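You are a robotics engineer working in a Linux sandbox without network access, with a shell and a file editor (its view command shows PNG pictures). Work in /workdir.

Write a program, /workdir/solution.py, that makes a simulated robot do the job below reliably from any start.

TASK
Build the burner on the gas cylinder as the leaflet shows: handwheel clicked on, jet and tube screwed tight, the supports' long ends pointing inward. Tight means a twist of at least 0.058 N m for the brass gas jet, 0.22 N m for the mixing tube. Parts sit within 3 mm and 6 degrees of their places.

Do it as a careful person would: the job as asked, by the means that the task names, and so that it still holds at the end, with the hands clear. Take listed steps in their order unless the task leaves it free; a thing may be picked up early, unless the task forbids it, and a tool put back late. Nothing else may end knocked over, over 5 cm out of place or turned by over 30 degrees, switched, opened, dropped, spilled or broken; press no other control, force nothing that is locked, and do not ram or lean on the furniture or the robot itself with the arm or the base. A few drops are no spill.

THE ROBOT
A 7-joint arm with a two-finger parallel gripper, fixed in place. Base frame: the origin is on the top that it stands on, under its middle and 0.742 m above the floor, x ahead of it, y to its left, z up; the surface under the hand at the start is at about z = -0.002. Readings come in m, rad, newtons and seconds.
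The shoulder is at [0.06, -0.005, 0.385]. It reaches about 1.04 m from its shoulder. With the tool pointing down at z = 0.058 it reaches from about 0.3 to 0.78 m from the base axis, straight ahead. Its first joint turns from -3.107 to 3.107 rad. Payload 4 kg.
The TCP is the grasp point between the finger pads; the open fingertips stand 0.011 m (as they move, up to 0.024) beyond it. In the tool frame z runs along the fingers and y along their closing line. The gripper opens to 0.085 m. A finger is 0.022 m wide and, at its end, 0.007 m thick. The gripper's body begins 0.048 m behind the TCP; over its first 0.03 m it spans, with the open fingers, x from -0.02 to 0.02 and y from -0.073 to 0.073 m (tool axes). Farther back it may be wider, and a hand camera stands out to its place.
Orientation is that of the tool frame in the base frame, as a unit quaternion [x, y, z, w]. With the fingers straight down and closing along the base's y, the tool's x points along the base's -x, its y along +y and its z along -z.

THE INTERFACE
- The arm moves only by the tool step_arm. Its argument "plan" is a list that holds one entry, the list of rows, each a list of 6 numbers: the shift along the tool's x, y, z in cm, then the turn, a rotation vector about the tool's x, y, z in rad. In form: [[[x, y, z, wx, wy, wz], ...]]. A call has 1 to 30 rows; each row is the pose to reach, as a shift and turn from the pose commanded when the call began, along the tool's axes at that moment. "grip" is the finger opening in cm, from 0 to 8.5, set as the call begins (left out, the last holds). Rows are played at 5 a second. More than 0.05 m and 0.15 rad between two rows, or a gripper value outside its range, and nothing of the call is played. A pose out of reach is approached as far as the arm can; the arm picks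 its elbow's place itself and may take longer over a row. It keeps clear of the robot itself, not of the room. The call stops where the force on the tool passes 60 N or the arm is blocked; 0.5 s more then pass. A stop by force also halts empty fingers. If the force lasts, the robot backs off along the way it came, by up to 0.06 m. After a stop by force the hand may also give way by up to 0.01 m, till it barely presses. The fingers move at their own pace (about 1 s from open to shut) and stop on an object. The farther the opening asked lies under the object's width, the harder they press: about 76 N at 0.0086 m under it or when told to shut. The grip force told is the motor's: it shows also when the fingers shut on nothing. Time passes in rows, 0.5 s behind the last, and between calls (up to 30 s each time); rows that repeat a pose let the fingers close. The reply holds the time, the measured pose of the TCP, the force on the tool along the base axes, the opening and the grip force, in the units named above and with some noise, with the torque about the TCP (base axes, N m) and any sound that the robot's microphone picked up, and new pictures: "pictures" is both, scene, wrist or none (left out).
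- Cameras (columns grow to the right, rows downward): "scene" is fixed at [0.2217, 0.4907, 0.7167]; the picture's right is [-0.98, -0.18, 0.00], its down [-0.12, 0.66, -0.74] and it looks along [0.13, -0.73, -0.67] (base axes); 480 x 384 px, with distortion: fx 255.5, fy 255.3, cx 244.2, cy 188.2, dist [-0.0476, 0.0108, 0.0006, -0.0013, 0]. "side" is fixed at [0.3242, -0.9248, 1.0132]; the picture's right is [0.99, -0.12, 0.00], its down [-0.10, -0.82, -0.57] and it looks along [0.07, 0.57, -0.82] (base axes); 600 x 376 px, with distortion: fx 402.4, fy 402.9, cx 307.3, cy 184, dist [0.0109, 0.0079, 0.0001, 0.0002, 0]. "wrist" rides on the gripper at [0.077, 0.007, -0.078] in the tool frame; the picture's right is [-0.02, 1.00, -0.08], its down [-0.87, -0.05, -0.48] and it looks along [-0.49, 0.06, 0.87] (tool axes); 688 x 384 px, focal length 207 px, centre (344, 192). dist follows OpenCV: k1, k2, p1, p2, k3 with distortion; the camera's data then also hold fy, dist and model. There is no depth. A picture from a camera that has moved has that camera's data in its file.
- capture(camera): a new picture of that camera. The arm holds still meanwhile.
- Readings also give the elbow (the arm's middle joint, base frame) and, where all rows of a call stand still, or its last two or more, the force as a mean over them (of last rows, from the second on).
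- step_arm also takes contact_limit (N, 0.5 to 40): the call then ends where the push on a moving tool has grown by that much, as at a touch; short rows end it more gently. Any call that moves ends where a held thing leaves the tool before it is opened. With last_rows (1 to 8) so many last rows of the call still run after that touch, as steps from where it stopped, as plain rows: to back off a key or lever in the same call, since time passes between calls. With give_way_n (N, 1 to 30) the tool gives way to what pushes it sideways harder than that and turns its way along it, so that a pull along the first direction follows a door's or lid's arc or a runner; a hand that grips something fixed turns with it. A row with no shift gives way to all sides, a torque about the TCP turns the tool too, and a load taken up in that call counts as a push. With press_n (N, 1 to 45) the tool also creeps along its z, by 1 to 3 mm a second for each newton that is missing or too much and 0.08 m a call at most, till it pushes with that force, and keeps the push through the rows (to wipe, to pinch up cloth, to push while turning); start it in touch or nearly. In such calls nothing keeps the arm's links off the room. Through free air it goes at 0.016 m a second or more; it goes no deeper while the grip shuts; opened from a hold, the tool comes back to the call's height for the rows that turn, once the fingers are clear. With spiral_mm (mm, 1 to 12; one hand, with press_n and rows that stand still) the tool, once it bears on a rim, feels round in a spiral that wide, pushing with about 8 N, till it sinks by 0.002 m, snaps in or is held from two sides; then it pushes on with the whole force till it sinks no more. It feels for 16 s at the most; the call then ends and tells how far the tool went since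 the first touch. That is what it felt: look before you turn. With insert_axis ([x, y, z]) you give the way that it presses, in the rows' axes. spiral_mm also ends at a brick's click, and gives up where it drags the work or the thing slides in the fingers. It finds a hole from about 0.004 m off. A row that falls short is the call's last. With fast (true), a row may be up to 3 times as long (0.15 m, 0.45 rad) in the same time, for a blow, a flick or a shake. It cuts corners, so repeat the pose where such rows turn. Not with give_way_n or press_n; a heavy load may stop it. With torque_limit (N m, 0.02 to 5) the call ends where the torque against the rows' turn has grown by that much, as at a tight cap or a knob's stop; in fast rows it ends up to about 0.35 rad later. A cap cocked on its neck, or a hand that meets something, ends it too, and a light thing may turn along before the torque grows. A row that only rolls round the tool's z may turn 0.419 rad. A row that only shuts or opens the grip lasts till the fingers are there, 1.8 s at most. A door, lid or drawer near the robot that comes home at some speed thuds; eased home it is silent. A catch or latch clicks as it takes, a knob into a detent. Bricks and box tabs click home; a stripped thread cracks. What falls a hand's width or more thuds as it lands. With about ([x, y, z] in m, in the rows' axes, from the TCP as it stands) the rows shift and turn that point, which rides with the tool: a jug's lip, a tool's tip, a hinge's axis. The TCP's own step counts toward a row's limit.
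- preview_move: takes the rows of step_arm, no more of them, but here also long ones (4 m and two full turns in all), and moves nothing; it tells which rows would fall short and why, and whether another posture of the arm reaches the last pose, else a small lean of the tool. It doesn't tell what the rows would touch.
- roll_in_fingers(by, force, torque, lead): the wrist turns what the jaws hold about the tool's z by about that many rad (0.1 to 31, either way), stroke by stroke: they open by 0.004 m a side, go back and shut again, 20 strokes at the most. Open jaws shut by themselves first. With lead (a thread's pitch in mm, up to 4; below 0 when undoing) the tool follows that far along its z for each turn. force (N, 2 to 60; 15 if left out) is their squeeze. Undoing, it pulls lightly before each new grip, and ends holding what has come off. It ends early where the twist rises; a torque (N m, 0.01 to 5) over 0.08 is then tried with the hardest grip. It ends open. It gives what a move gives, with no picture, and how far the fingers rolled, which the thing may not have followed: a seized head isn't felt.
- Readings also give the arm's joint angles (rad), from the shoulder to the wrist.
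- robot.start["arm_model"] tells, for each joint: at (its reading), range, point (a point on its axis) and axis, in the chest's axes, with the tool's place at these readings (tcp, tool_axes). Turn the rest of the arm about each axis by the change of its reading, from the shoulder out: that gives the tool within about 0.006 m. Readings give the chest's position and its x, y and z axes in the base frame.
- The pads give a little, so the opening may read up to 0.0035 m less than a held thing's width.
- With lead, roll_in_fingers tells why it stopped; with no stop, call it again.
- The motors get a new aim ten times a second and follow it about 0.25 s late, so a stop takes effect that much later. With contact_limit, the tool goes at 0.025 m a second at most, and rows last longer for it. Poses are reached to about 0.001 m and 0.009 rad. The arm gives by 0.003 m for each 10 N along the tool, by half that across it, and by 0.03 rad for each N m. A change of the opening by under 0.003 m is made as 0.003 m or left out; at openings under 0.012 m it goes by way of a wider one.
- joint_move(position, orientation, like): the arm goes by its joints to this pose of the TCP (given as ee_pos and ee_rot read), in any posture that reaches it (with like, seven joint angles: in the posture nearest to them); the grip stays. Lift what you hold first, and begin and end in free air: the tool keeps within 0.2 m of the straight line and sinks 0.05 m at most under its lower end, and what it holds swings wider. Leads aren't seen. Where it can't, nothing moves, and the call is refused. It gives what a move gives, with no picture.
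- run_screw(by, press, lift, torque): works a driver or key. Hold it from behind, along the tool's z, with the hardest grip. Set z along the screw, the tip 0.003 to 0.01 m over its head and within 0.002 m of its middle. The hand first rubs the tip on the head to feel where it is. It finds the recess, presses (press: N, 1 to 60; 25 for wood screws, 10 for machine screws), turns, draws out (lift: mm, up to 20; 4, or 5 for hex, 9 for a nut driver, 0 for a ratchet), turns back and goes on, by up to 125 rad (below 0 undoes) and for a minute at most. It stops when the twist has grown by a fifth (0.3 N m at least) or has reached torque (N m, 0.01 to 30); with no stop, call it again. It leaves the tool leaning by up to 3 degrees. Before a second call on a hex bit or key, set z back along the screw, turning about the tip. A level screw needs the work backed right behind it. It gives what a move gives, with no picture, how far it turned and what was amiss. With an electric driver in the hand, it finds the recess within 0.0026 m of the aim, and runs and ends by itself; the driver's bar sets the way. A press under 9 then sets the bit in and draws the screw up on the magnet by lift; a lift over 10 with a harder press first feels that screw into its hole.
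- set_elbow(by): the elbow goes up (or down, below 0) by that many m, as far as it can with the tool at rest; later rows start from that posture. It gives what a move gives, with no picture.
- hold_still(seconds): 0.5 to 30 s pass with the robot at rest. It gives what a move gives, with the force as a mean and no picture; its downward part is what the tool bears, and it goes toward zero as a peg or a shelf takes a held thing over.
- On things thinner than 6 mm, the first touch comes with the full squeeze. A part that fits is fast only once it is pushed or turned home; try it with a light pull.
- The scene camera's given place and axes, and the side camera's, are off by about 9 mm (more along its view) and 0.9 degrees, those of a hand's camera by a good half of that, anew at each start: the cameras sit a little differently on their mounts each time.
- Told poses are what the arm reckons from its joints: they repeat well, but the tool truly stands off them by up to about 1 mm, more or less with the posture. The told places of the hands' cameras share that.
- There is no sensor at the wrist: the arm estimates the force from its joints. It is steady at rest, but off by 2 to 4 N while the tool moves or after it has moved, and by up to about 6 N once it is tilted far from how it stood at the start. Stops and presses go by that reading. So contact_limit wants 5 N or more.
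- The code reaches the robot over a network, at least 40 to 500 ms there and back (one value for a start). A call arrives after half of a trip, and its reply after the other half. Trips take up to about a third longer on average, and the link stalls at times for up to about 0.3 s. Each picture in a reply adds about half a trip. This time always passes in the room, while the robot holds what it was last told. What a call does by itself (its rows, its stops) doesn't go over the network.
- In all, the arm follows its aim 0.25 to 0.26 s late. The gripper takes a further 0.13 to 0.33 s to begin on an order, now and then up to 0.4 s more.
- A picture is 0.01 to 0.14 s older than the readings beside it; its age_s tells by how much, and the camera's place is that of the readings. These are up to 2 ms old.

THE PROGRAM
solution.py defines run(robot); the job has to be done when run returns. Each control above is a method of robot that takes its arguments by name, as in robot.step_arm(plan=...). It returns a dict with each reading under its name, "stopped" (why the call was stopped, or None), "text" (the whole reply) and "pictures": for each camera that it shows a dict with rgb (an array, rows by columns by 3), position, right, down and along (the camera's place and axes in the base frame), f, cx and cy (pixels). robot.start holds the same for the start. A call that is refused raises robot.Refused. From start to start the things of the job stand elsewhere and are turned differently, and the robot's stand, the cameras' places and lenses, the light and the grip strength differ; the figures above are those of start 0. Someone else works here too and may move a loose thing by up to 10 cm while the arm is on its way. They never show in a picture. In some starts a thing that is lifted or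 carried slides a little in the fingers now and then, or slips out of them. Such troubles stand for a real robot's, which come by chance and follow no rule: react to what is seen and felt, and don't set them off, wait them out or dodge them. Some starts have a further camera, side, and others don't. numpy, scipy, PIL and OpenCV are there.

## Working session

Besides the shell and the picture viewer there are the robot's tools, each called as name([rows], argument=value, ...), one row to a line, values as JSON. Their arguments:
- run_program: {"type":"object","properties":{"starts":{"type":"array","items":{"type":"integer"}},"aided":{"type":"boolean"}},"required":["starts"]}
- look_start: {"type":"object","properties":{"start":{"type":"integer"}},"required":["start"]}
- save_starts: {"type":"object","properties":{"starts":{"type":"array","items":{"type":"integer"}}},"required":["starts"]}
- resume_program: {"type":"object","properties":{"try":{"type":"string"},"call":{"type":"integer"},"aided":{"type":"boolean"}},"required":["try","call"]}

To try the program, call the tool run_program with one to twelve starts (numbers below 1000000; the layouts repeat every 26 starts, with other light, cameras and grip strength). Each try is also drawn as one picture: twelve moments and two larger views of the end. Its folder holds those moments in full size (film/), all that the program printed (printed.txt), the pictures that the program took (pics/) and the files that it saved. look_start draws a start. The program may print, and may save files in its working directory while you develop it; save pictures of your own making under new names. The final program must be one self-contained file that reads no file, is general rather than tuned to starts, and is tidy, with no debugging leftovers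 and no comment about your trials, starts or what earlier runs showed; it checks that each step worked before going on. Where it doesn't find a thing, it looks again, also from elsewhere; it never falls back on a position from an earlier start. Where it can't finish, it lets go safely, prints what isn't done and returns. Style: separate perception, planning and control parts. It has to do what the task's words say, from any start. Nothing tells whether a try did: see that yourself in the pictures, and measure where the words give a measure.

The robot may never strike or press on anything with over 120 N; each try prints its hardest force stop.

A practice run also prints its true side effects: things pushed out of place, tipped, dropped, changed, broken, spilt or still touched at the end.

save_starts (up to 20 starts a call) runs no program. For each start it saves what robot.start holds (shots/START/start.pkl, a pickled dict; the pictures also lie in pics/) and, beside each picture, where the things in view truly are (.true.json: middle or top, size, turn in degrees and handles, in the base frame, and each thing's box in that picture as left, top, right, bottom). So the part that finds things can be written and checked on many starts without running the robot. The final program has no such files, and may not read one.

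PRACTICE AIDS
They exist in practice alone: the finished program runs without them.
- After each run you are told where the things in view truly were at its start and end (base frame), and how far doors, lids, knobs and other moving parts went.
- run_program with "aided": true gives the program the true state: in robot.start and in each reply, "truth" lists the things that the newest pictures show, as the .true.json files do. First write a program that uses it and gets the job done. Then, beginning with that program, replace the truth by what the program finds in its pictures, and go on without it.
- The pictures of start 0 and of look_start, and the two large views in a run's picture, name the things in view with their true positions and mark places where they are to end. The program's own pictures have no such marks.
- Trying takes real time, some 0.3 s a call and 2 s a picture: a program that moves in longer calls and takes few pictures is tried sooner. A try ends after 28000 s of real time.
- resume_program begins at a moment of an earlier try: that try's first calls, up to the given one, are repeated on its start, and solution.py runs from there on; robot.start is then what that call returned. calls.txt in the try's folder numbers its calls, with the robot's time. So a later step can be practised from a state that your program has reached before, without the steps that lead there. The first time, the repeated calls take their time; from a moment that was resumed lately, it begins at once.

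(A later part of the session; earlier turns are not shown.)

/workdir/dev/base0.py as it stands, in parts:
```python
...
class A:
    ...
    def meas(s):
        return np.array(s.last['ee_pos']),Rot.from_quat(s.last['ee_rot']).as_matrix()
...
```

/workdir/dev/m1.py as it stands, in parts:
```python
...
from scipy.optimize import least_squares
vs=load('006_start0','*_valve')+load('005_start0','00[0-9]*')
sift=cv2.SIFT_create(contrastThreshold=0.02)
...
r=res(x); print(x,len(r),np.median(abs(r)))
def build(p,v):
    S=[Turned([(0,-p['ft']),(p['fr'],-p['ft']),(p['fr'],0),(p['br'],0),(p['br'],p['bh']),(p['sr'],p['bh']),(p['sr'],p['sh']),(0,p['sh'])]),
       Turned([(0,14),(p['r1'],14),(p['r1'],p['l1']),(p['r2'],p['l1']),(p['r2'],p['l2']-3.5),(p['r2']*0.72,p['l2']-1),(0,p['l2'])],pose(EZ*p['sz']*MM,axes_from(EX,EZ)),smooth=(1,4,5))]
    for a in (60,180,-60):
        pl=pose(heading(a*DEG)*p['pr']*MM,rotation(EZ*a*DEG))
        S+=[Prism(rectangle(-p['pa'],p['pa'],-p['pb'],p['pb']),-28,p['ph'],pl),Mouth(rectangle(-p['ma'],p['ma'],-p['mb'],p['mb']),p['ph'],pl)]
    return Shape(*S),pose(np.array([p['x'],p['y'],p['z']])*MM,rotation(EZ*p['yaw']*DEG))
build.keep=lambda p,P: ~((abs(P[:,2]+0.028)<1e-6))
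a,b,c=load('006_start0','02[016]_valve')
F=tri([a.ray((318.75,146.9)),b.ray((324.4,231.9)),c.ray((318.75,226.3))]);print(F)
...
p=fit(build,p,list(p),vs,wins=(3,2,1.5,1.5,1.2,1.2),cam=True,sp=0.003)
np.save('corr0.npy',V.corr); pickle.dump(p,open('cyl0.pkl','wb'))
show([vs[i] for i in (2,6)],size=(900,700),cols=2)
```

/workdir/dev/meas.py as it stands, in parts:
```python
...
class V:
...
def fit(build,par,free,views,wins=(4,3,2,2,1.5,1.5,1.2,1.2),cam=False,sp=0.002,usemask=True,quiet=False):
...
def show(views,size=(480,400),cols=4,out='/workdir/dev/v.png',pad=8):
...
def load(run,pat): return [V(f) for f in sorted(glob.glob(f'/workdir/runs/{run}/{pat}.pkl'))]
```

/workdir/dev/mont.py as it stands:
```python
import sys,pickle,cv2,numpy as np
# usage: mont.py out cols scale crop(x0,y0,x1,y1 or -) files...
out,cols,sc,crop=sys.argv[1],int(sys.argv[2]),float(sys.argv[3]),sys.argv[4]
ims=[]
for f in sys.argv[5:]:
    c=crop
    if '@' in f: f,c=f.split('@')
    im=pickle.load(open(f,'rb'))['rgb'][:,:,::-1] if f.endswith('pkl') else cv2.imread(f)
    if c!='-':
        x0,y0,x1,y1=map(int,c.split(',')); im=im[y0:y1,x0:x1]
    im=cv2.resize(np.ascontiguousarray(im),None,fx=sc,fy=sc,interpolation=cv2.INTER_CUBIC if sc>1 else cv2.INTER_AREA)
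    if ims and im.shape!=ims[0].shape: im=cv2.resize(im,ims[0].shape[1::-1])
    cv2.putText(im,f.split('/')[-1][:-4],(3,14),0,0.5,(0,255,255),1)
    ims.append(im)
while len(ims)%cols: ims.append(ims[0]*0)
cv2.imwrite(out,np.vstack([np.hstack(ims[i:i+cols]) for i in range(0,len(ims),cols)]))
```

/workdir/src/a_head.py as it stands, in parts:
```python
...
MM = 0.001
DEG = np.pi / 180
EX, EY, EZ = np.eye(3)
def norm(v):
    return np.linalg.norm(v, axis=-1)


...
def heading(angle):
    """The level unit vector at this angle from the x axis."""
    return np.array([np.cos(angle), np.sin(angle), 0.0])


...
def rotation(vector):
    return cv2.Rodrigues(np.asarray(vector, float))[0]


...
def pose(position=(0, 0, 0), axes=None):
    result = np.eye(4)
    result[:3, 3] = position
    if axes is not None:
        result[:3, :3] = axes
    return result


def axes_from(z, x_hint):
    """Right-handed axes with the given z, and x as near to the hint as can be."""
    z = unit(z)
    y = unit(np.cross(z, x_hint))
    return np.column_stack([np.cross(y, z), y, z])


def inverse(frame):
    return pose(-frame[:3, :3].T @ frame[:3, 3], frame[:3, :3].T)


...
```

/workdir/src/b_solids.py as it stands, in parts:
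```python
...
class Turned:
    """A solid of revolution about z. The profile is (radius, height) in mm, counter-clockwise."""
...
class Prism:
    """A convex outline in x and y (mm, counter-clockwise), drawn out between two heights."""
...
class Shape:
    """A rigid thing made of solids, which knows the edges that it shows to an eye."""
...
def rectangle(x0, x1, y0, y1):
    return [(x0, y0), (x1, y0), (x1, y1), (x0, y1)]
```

View /workdir/dev/v.png

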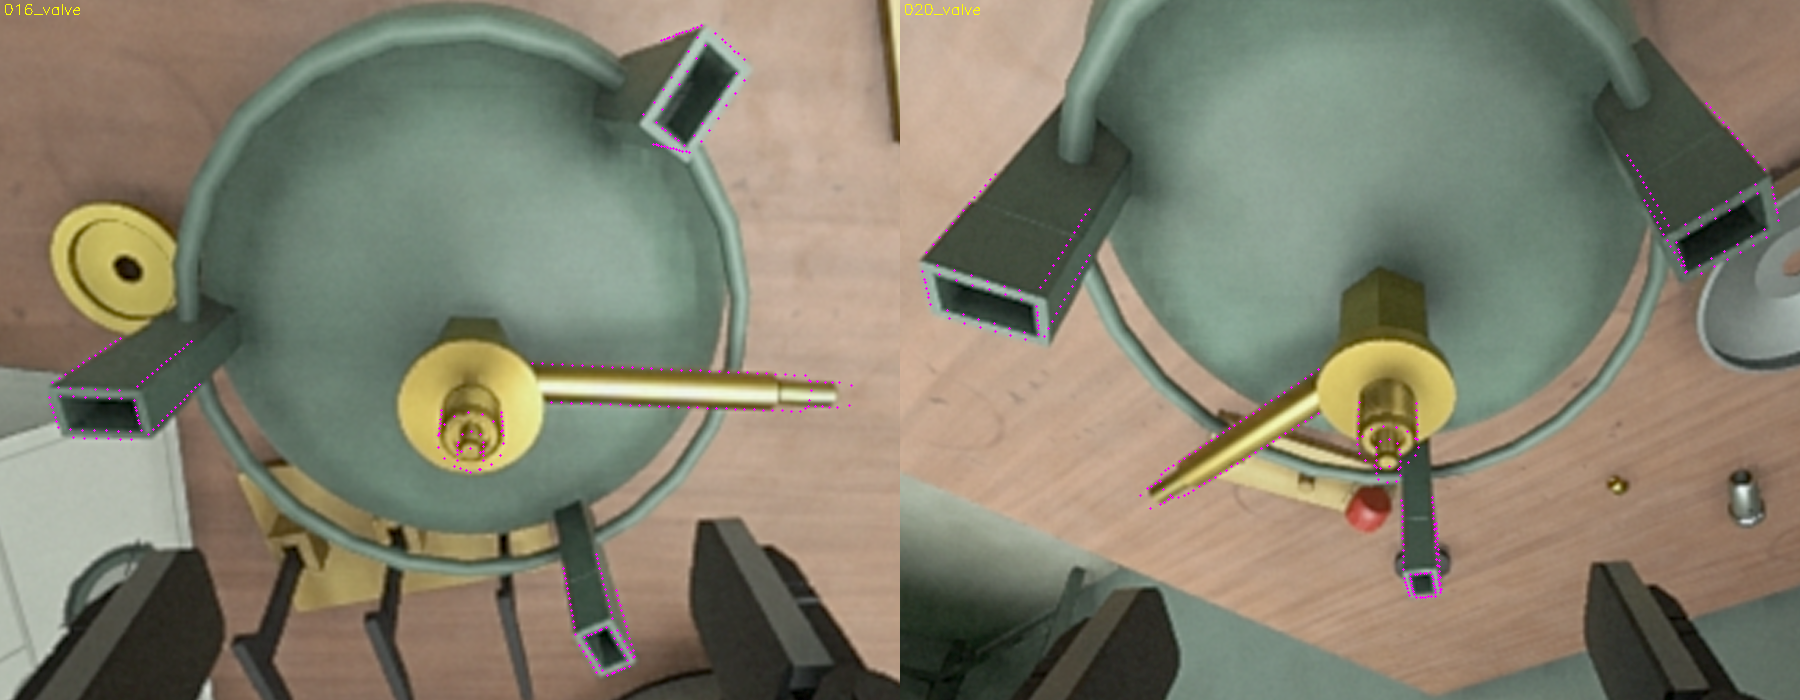

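```bash
cd /workdir/dev; cat > m2.py <<'E'
from meas import *
src=open('m1.py').read(); exec(src[src.index('def build'):src.index("a,b,c=load")])
V.corr=np.load('corr0.npy')
vs=load('006_start0','*_valve')+load('005_start0','00[0-9]*')+load('005_start0','02[123]*')
p=dict(x=383.1,y=-216.3,z=182.3,yaw=-145.2,ft=4.5,fr=18.5,br=7,bh=18,sr=2.6,sh=26,r1=4.7,l1=96,r2=3,l2=110,sz=-20,pr=86.5,pa=10,pb=6.2,ph=10,ma=8,mb=4.15)
p=fit(build,p,list(p),vs,wins=(2,2,1.5,1.5,1.2,1.2,1,1),cam=True,sp=0.002)
np.save('corr0.npy',V.corr); pickle.dump(p,open('cyl0.pkl','wb'))
for v in vs[:20]:
    q=fit(build,p,['x','y','z','yaw'],[v],wins=(1.2,1,1),quiet=True); print(v.name,np.array([q[k]-p[k] for k in ('x','y','z','yaw')]).round(2),end='; ')
show([vs[i] for i in (2,6,-1)],size=(640,500),cols=3)
E
time python3 m2.py
```

```text
{'x': 383.14, 'y': -216.29, 'z': 182.36, 'yaw': -145.22, 'ft': 5.66, 'fr': 18.47, 'br': 7.53, 'bh': 18.15, 'sr': 2.96, 'sh': 25.06, 'r1': 5.42, 'l1': 96.38, 'r2': 3.71, 'l2': 110.63, 'sz': -21.06, 'pr': 85.84, 'pa': 9.05, 'pb': 6.21, 'ph': 9.87, 'ma': 9.08, 'mb': 4.18} rms [0.35 0.36 0.34 0.35 0.39 0.34 0.46 0.31 0.31 0.42 0.46 0.28 0.3  0.35 0.4  0.34 0.33 0.34 0.36 0.39 0.39 0.4  0.38 0.4  0.46 0.42 0.41]
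cam [ 1.688  4.96  -2.574] [ 0.099  0.037 -0.158]
014_valve [-0.1  -0.01 -0.08 -0.  ]; 015_valve [-0.09  0.02  0.17  0.02]; 016_valve [-0.05  0.08 -0.21 -0.01]; 017_valve [-0.03  0.09  0.06  0.05]; 018_valve [-0.18  0.06  0.24 -0.02]; 019_valve [-0.16 -0.03  0.1   0.04]; 020_valve [-0.14 -0.08  0.16 -0.  ]; 021_valve [ 0.01 -0.02  0.27 -0.01]; 022_valve [ 0.11  0.19 -0.17  0.08]; 023_valve [ 0.16  0.09  0.05 -0.02]; 024_valve [ 0.19 -0.03 -0.03  0.02]; 025_valve [-0.16 -0.01  0.1   0.07]; 026_valve [ 0.03 -0.01  0.19  0.02]; 027_valve [-0.16 -0.03  0.18  0.01]; 000_valve [ 0.14 -0.01  0.45  0.04]; 001_valve [-0.04 -0.06 -0.04 -0.03]; 002_valve [ 0.05  0.08 -0.27  0.01]; 003_valve [-0.09 -0.    0.12 -0.  ]; 004_valve [ 0.09 -0.02  0.22 -0.05]; 005_valve [0.21 0.02 0.16 0.01]; 
real	0m14.552s
user	0m15.360s
sys	0m0.137s
```

View /workdir/dev/v.png

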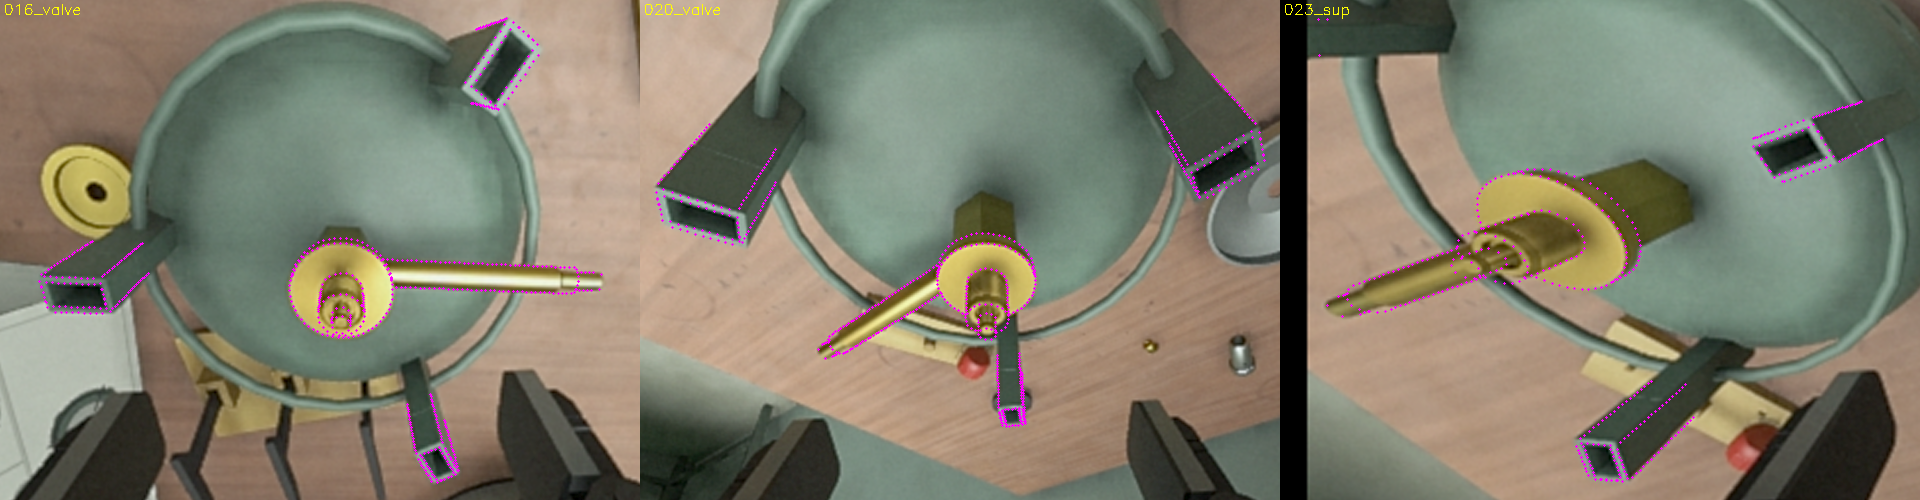

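```bash
cd /workdir/dev; sed -i 's/^p=dict.*/p=dict(x=383.14,y=-216.29,z=182.36,yaw=-145.22,ft=5.5,fr=18.47,br=7.5,bh=15.5,sr=2.96,sh=24.5,r1=5.4,l1=91.5,r2=3.7,l2=109.5,sz=-21.06,pr=86.85,pa=10.1,pb=6.21,ph=9.87,ma=8.05,mb=4.18)/; s/wins=(2,2,1.5,1.5,1.2,1.2,1,1)/wins=(1.2,1.2,1.2,1.2,1.2,1.2,1,1)/; /^for v in vs/,/^    q=fit/d; /^show/d' m2.py; cat >> m2.py <<'E'
import copy
out=[]
for keep,ids in ((lambda p,P:(norm(P[:,:2])<0.012),(6,13,-3,-1)),(lambda p,P:(P[:,0]>0.085),(0,1,11,16))):
    build.keep=keep
    fit(build,p,['x'],[vs[i] for i in ids],wins=(1,),sp=0.001,quiet=True); out+=[copy.copy(vs[i]) for i in ids]
show(out,size=(450,400),cols=4,pad=4)
E
python3 m2.py
```

```text
{'x': 383.14, 'y': -216.29, 'z': 182.26, 'yaw': -145.2, 'ft': 5.66, 'fr': 18.49, 'br': 7.61, 'bh': 13.98, 'sr': 2.91, 'sh': 24.99, 'r1': 5.43, 'l1': 91.57, 'r2': 3.72, 'l2': 110.94, 'sz': -21.08, 'pr': 86.76, 'pa': 9.86, 'pb': 6.25, 'ph': 9.74, 'ma': 8.42, 'mb': 4.18} rms [0.36 0.41 0.35 0.38 0.44 0.35 0.43 0.31 0.32 0.4  0.51 0.29 0.29 0.34 0.43 0.33 0.31 0.36 0.37 0.41 0.38 0.41 0.42 0.4  0.43 0.39 0.48]
cam [ 1.697  4.709 -2.63 ] [ 0.039  0.036 -0.177]
```

View /workdir/dev/v.png

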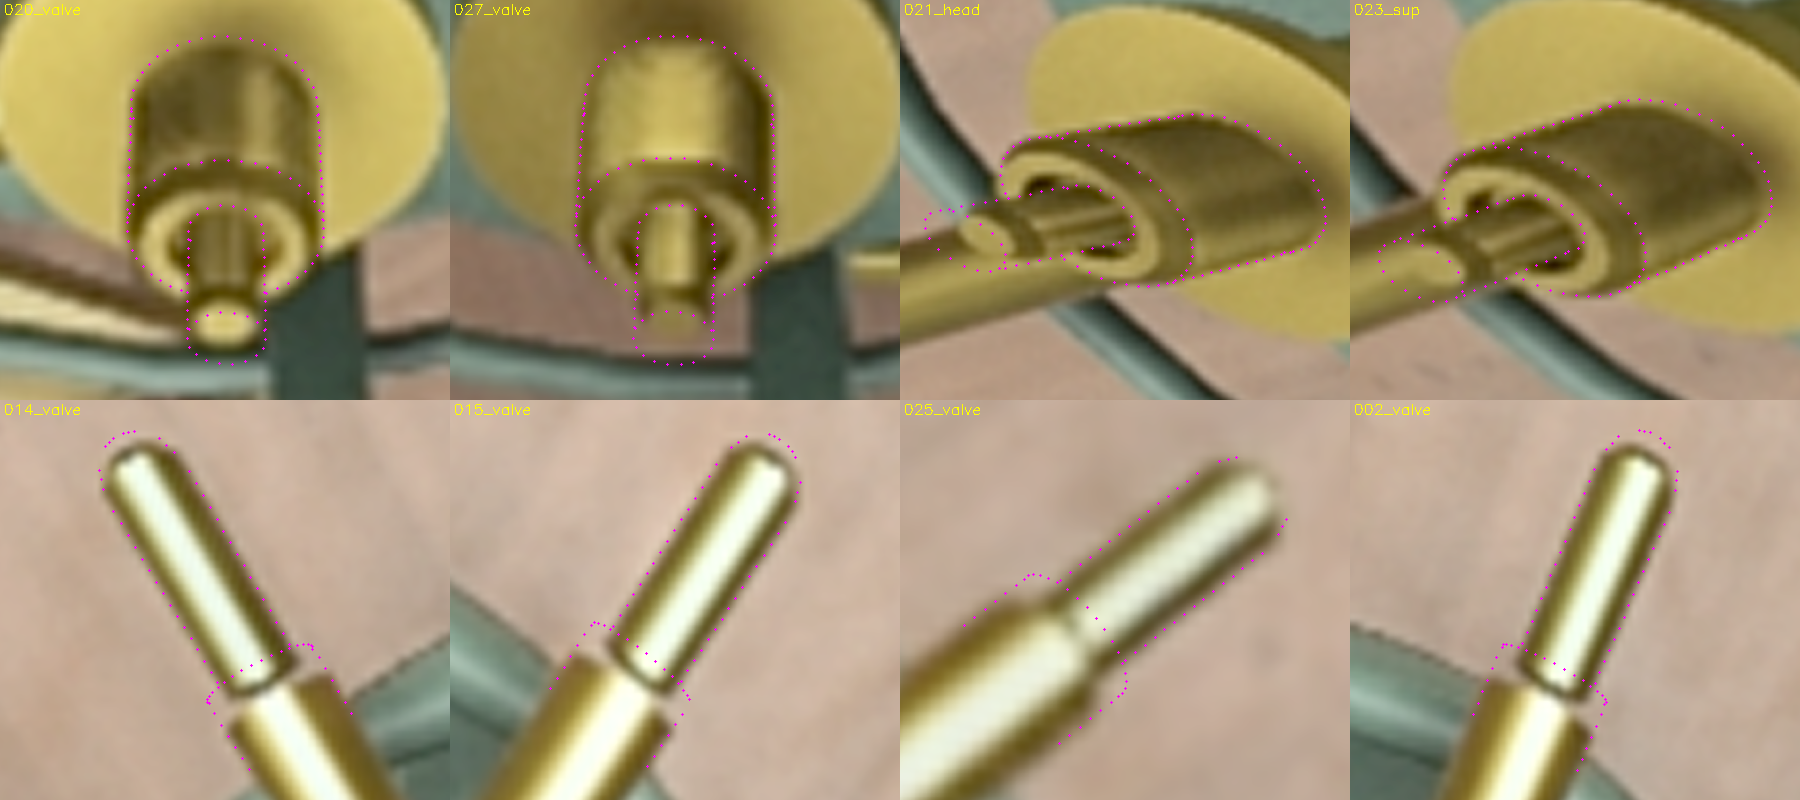

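```bash
cd /workdir/dev; cat > m3.py <<'E'
from meas import *
import copy
V.corr=np.load('corr0.npy')
out=[]
al=load('006_start0','0[1-4]*')
M=np.mean([inverse(v.w['T'])@v.told for v in al],0); print('mount',M[:3,3]/MM,np.std([(inverse(v.w['T'])@v.told)[:3,3] for v in al],0)/MM)
def pads(p,v):
    g=v.gap/MM/2
    return Shape(Prism(rectangle(-p['xm'],p['xp'],g+p['yo']+p['yg'],g+p['th']+p['yo']+p['yg']),p['tip']-37,p['tip']),Prism(rectangle(-p['xm'],p['xp'],-g-p['th']+p['yo']-p['yg'],-g+p['yo']-p['yg']),p['tip']-37,p['tip'])),v.told@inverse(M)
pads.keep=lambda p,P:P[:,2]/MM>p['tip']-30
for v in load('006_start0','*_gw')[1:]+load('006_start0','04[234]*'):
    g=v.gap/MM; tip=11+np.sqrt(57.15**2-(g/2-5.4)**2)-43.5; print(round(g,1),round(tip,2),end=' ')
    fit(pads,dict(xm=11,xp=11,yo=0,yg=0,th=7,tip=tip),['yo','yg','tip']+(['xm'] if g>50 else []),[v],usemask=False,sp=0.001,wins=(3,2,2,1.5,1.5))
out.append(copy.copy(v))
Z=-1.8
def lying(p,pitch=0): return pose(np.array([p['x'],p['y'],p['z']])*MM,axes_from(heading(p['yaw']*DEG)*np.cos(pitch)+EZ*np.sin(pitch),EZ))
def standing(p): return pose(np.array([p['x'],p['y'],p['z']])*MM)
def do(b,p,vs,sh,fixed=(),sp=0.001,first=('x','y','yaw')):
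    p=fit(b,p,[k for k in first if k in p],vs,wins=(3,2,2),sp=sp,quiet=True)
    p=fit(b,p,[k for k in p if k not in fixed],vs,wins=(2,2,1.5,1.5,1.2,1.2),sp=sp)
    out.extend(copy.copy(vs[i]) for i in sh)
do(lambda p,v:(Shape(Turned([(0,12),(p['b'],12),(p['b'],0),(p['r'],0),(p['r'],p['h1']),(p['r2'],p['h2']),(p['r3'],p['h']),(0,p['h'])],smooth=(1,5))),lying(p)@pose(-EZ*0.012)),
   dict(x=351,y=-469,z=26,yaw=61,b=4.2,r=16,h1=13,r2=15,h2=21,r3=11,h=24),load('005_start0','01[012]*')+load('006_start0','04[01]*'),(0,1,3))
do(lambda p,v:(Shape(Turned([(0,8),(3.3,8),(3.3,0),(p['r'],0),(p['r'],p['h1']),(p['r2'],p['h2']),(p['r3'],p['h']),(0,p['h'])],smooth=(1,))),lying(p)@pose(-EZ*0.0087)),
   dict(x=559,y=-481,z=5,yaw=-42,r=7,h1=9,r2=6.8,h2=14,r3=2.5,h=17.4),load('005_start0','01[456]*'),(0,1,2))
do(lambda p,v:(Shape(Turned([(p['b0'],0),(p['r'],0),(p['r'],p['h1']),(p['r2'],p['h1']),(p['r3'],p['h']),(p['b'],p['h'])])),lying(p,p['pi']*DEG)@pose(-EZ*0.0265)),
   dict(x=672,y=-496,z=12,yaw=118,pi=-4,b0=8,r=15,h1=10,r2=11.8,r3=11.8,b=9,h=53),load('006_start0','04[234]*')+load('005_start0','014*'),(0,1,2,3))
do(lambda p,v:(Shape(Turned([(12,0),(p['r0'],0),(p['r0'],p['h0']),(p['r'],p['h1']),(p['r'],p['h']),(p['ri'],p['h']),(p['ri'],p['hi']),(p['b'],p['hi']),(p['b'],15),(12,15)])),standing(p)),
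   dict(x=506,y=-120,z=Z,r0=17,h0=12,h1=14,r=28,h=27,ri=21,hi=21,b=6),load('006_start0','03[345]*')+load('005_start0','020*'),(1,3),fixed=('z',),sp=0.002)
do(lambda p,v:(Shape(Turned([(0,0),(20,0),(20,p['h1']),(p['r'],p['h1']),(p['r'],p['h2']),(p['r2'],p['h']),(0,p['h'])])),standing(p)),
   dict(x=390,y=-586,z=Z,h1=5,r=28,h2=15,r2=26.5,h=16.4),load('006_start0','*cap')+load('005_start0','013*'),(1,3),fixed=('z',),sp=0.002)
do(lambda p,v:(Shape(Turned([(p['b'],0),(22,0),(p['r'],p['h1']),(p['r'],p['h']),(p['ri'],p['h']),(p['ri'],p['hi']),(p['rf'],p['hf']),(p['b'],p['hf'])])),standing(p)),
   dict(x=615,y=-287,z=Z,b=8,h1=11,r=63,h=25.2,ri=59,hi=15,rf=22,hf=3),load('006_start0','*shield')+load('005_start0','020*'),(0,2),fixed=('z',),sp=0.003)
show(out,size=(320,280),cols=6,pad=4)
E
python3 m3.py
```

```text
mount [ 75.975   7.054 -79.456] [0.221 0.155 0.183]
12.8 24.64 {'yo': 0.0, 'yg': 0.19, 'tip': 23.83} rms [0.61]
24.0 24.27 {'yo': 0.03, 'yg': 0.1, 'tip': 23.3} rms [0.61]
40.0 22.75 {'yo': 0.02, 'yg': 0.06, 'tip': 21.97} rms [0.56]
56.0 19.99 {'yo': 0.16, 'yg': -0.26, 'tip': 18.24, 'xm': 10.05} rms [0.46]
70.0 16.39 {'yo': 0.12, 'yg': -0.35, 'tip': 14.85, 'xm': 10.01} rms [0.44]
84.8 11.06 {'yo': 0.1, 'yg': -0.35, 'tip': 9.68, 'xm': 9.91} rms [0.43]
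84.8 11.06 {'yo': 0.11, 'yg': -0.27, 'tip': 9.96, 'xm': 10.18} rms [0.3]
84.8 11.06 {'yo': 0.1, 'yg': -0.34, 'tip': 9.74, 'xm': 10.0} rms [0.39]
84.8 11.06 {'yo': 0.13, 'yg': -0.33, 'tip': 9.75, 'xm': 10.04} rms [0.38]
{'x': 351.33, 'y': -468.25, 'z': 25.89, 'yaw': 61.21, 'b': 4.19, 'r': 15.84, 'h1': 13.36, 'r2': 15.48, 'h2': 21.77, 'r3': 13.01, 'h': 24.04} rms [0.34 0.45 0.42 0.53 0.41]
{'x': 559.09, 'y': -481.1, 'z': 5.38, 'yaw': -42.55, 'r': 7.04, 'h1': 9.2, 'r2': 7.07, 'h2': 13.07, 'r3': 2.36, 'h': 16.79} rms [0.45 0.29 0.3 ]
{'x': 672.0, 'y': -494.93, 'z': 12.28, 'yaw': 117.87, 'pi': -4.06, 'b0': 8.0, 'r': 15.26, 'h1': 9.92, 'r2': 11.62, 'r3': 11.54, 'b': 8.01, 'h': 52.57} rms [0.47 0.42 0.37 0.49]
{'x': 506.24, 'y': -119.89, 'r0': 17.19, 'h0': 12.0, 'h1': 13.64, 'r': 28.07, 'h': 27.36, 'ri': 21.45, 'hi': 21.45, 'b': 6.31} rms [0.37 0.32 0.54 0.4 ]Traceback (most recent call last):
  File "/workdir/dev/m3.py", line 30, in <module>
    do(lambda p,v:(Shape(Turned([(0,0),(20,0),(20,p['h1']),(p['r'],p['h1']),(p['r'],p['h2']),(p['r2'],p['h']),(0,p['h'])])),standing(p)),
    ~~^^^^^^^^^^^^^^^^^^^^^^^^^^^^^^^^^^^^^^^^^^^^^^^^^^^^^^^^^^^^^^^^^^^^^^^^^^^^^^^^^^^^^^^^^^^^^^^^^^^^^^^^^^^^^^^^^^^^^^^^^^^^^^^^^^^
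       dict(x=390,y=-586,z=Z,h1=5,r=28,h2=15,r2=26.5,h=16.4),load('006_start0','*cap')+load('005_start0','013*'),(1,3),fixed=('z',),sp=0.002)
       ^^^^^^^^^^^^^^^^^^^^^^^^^^^^^^^^^^^^^^^^^^^^^^^^^^^^^^^^^^^^^^^^^^^^^^^^^^^^^^^^^^^^^^^^^^^^^^^^^^^^^^^^^^^^^^^^^^^^^^^^^^^^^^^^^^^^^^
  File "/workdir/dev/m3.py", line 20, in do
    p=fit(b,p,[k for k in p if k not in fixed],vs,wins=(2,2,1.5,1.5,1.2,1.2),sp=sp)
  File "/workdir/dev/meas.py", line 69, in fit
    J=np.vstack(Js); r=np.concatenate(rs); w0=np.concatenate(ws); x=np.zeros(J.shape[1])
    return _nx.concatenate(arrs, 0, dtype=dtype, casting=casting)
           ~~~~~~~~~~~~~~~^^^^^^^^^^^^^^^^^^^^^^^^^^^^^^^^^^^^^^^
ValueError: need at least one array to concatenate
```

View /workdir/dev/v.png

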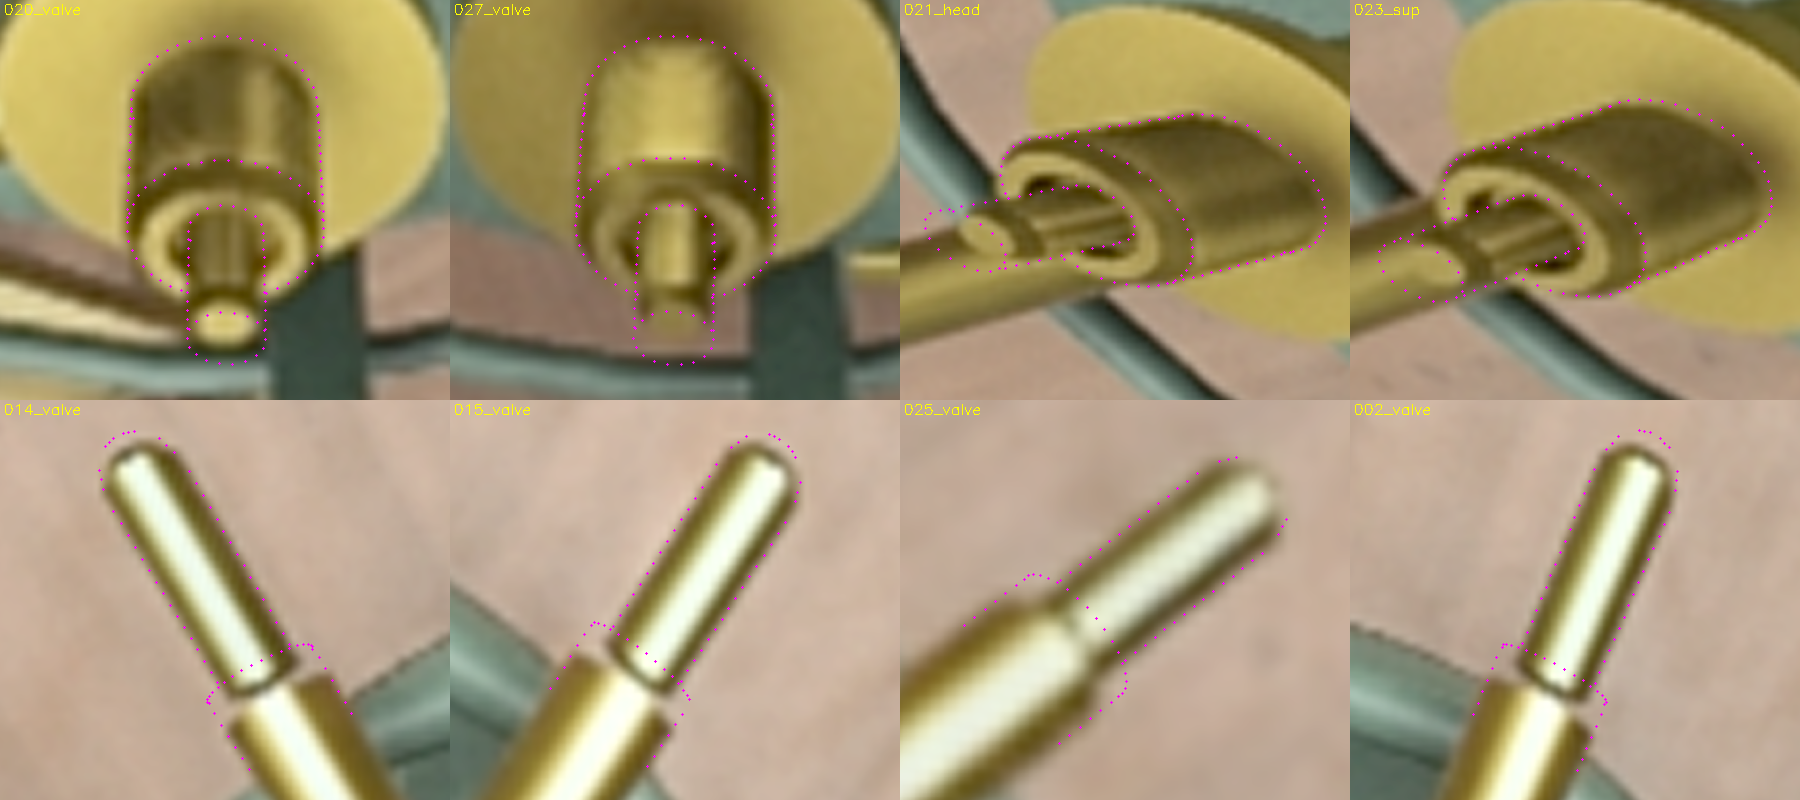

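```bash
cd /workdir/dev; python3 - <<'E'
s=open('m3.py').read()
a=s.index("for v in load('006_start0','*_gw')"); b=s.index("Z=-1.8")
s=s[:a]+s[b:]
s=s.replace("h=16.4),load('006_start0','*cap')+load('005_start0','013*'),(1,3),fixed=('z',)","h=16.4),load('006_start0','*cap')+load('005_start0','013*'),(1,3),fixed=('z','h2','r2','h')")
s=s.replace("show(out,","""def sup(p,v):
    side=pose(axes=axes_from(-EY,EX))
    S=Shape(Prism(rectangle(-p['w'],p['w'],-85,-p['d']),-p['t'],p['t'],side,plain=(0,2)),Prism([(-p['L'],0),(-p['L'],-p['e']),(-p['k'],-p['d']),(p['k2'],-p['d']),(p['S'],-p['e2']),(p['S'],0)],-p['t'],p['t'],side))
    return S,pose(np.array([p['x'],p['y'],p['z']])*MM,rotation(EZ*p['yaw']*DEG)@rotation(np.array([p['ro'],p['pi'],0])*DEG))
vs=load('006_start0','*sup')+load('006_start0','021*')
c=np.array([359,-22,0])+heading(-42*DEG)*(16-2.8)
do(sup,dict(x=c[0],y=c[1],z=117.5,yaw=-42,pi=-3,ro=0,w=7,d=12,t=3,L=52,e=6,k=35,k2=10,S=20,e2=6),vs,(0,2,3,4,5),sp=0.003)
show(out,""")
open('m3.py','w').write(s)
E
python3 m3.py | tail -3
```

```text
{'x': 390.32, 'y': -586.17, 'h1': 6.21, 'r': 27.7} rms [0.35 0.57 0.69 0.6 ]
{'x': 615.05, 'y': -286.39, 'b': 8.21, 'h1': 11.78, 'r': 62.79, 'h': 25.52, 'ri': 59.6, 'hi': 14.51, 'rf': 23.19, 'hf': 3.21} rms [0.31 0.39 0.29 0.27]
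{'x': 367.05, 'y': -29.83, 'z': 118.24, 'yaw': -42.2, 'pi': -3.31, 'ro': 0.37, 'w': 6.37, 'd': 12.87, 't': 2.9, 'L': 50.03, 'e': 4.67, 'k': 33.5, 'k2': 11.83, 'S': 21.05, 'e2': 7.23} rms [0.25 0.54 0.28 0.23 0.3  0.31]
```

View /workdir/dev/v.png

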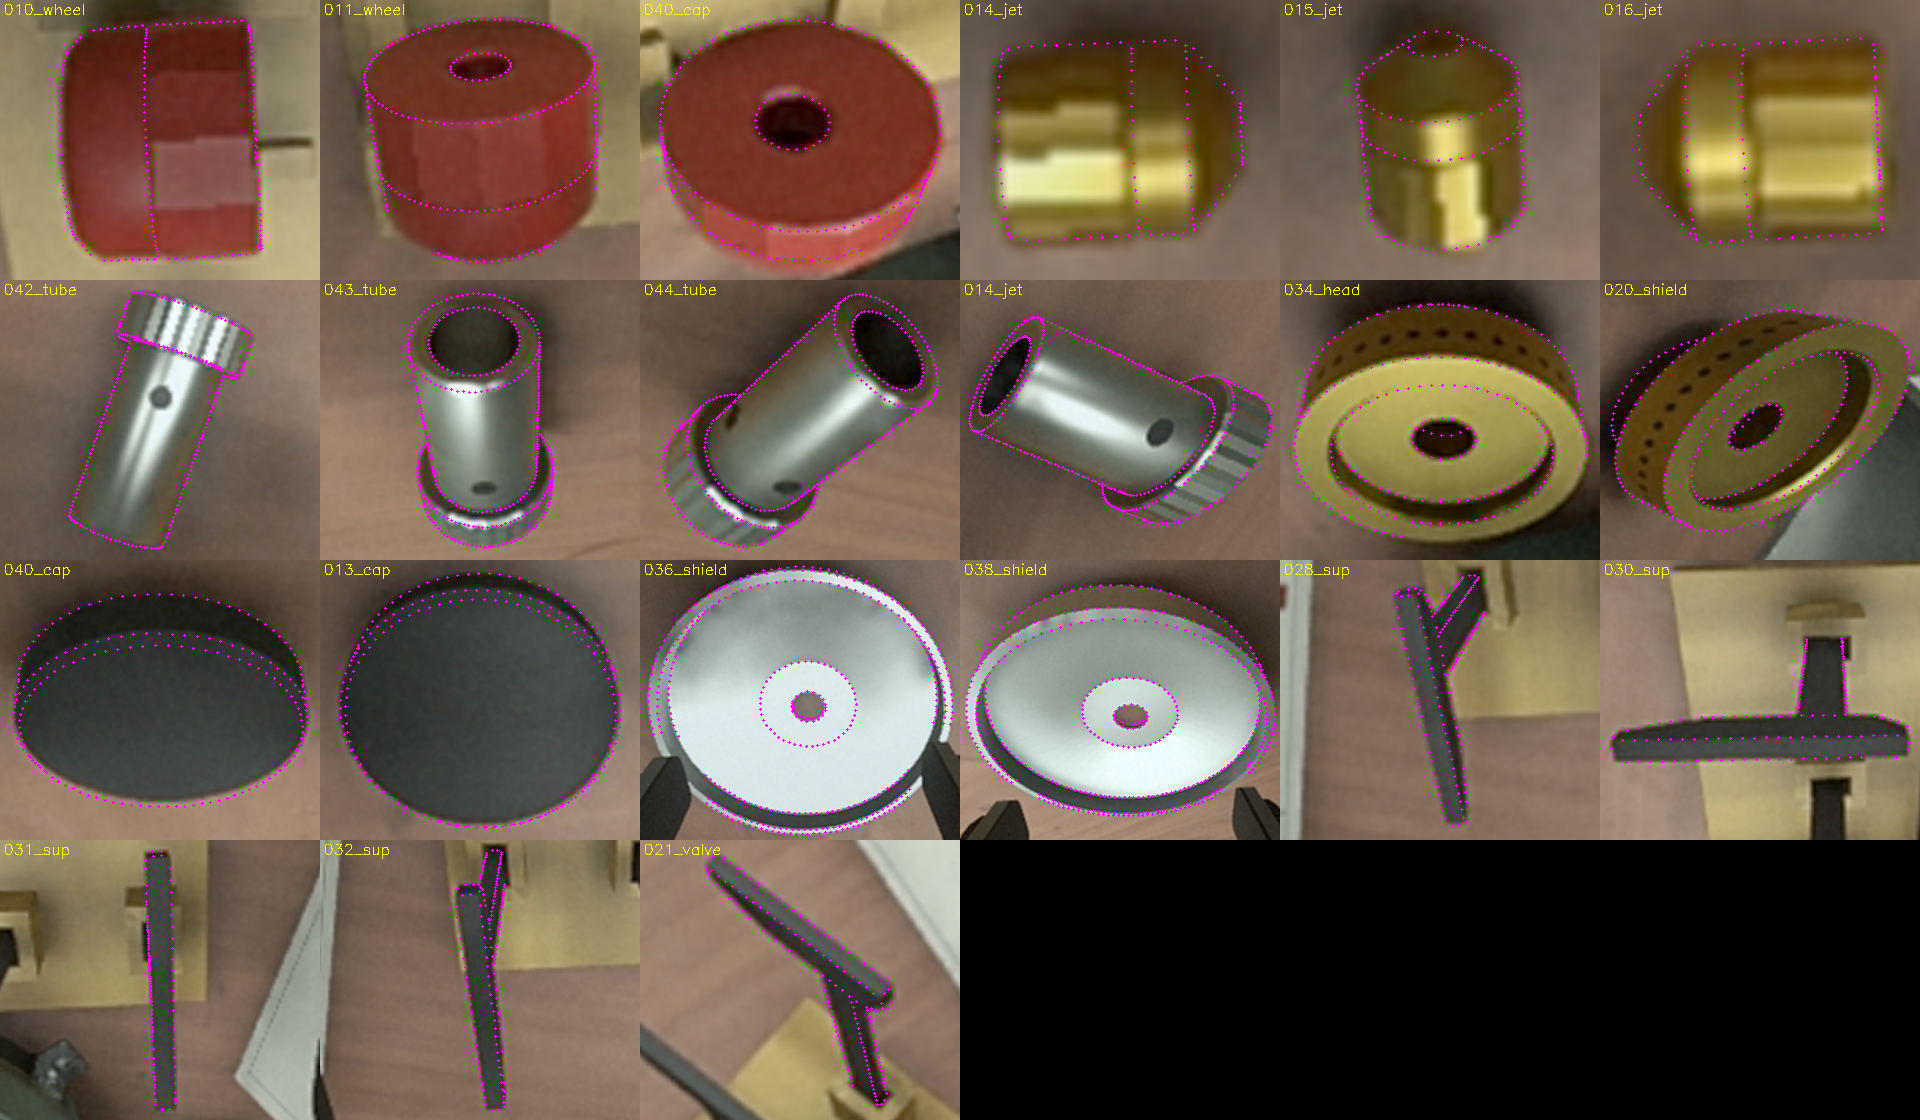

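```bash
cd /workdir
cd dev; cat > c1.py <<'E'
from meas import *
for d in sorted(glob.glob('../runs/00[78]_start*'))[:4]:
    print([pickle.load(open(f,'rb'))['q'][[0,2,4,6]].round(2).tolist() for f in sorted(glob.glob(d+'/*pan.pkl'))])
ims=[]
for d in sorted(glob.glob('../runs/00[78]_start*')):
    px=np.vstack([cv2.GaussianBlur(pickle.load(open(f,'rb'))['rgb'][:200].astype(np.float32),(0,0),1.5).reshape(-1,3) for f in sorted(glob.glob(d+'/*.pkl'))])
    px=px[px.max(1)>45]; L=np.log(px+8); a=L[:,0]-L[:,1]; b=L[:,1]-L[:,2]
    i=np.clip(((a+0.4)/1.4*200).astype(int),0,199); j=np.clip(((1.1-b)/1.4*200).astype(int),0,199)
    H=np.zeros((200,200)); np.add.at(H,(j,i),1)
    im=cv2.applyColorMap((np.log1p(H)/np.log1p(H.max())*255).astype(np.uint8),cv2.COLORMAP_INFERNO)
    cv2.drawMarker(im,(57,157),(0,255,0),0,6); cv2.putText(im,d[-2:],(3,14),0,0.5,(0,255,255),1); im[-1]=99; im[:,-1]=99; ims.append(im)
cv2.imwrite('v.png',np.vstack([np.hstack(ims[i:i+8]) for i in range(0,24,8)]))
E
python3 c1.py
```

```text
[[1.0, -0.06, 0.02, 2.08], [1.39, 0.47, -0.13, 0.65], [1.42, 0.51, -0.14, -0.91], [1.41, 0.51, -0.14, -2.48]]
[[-1.48, 0.12, -0.02, -1.54], [-2.34, -1.0, 0.21, -0.21], [-2.52, -1.47, 0.46, 1.1], [-2.43, -1.9, 0.78, 2.28]]
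[[0.56, -0.18, 0.07, 2.41], [1.3, 1.08, -0.44, 1.29], [1.42, 1.52, -0.71, -0.05], [1.4, 1.86, -0.97, -1.42]]
[[0.14, -0.55, 0.25, 2.48], [0.88, 0.72, -0.31, 1.36], [1.06, 1.13, -0.53, -0.03], [1.15, 1.54, -0.79, -1.4]]
```

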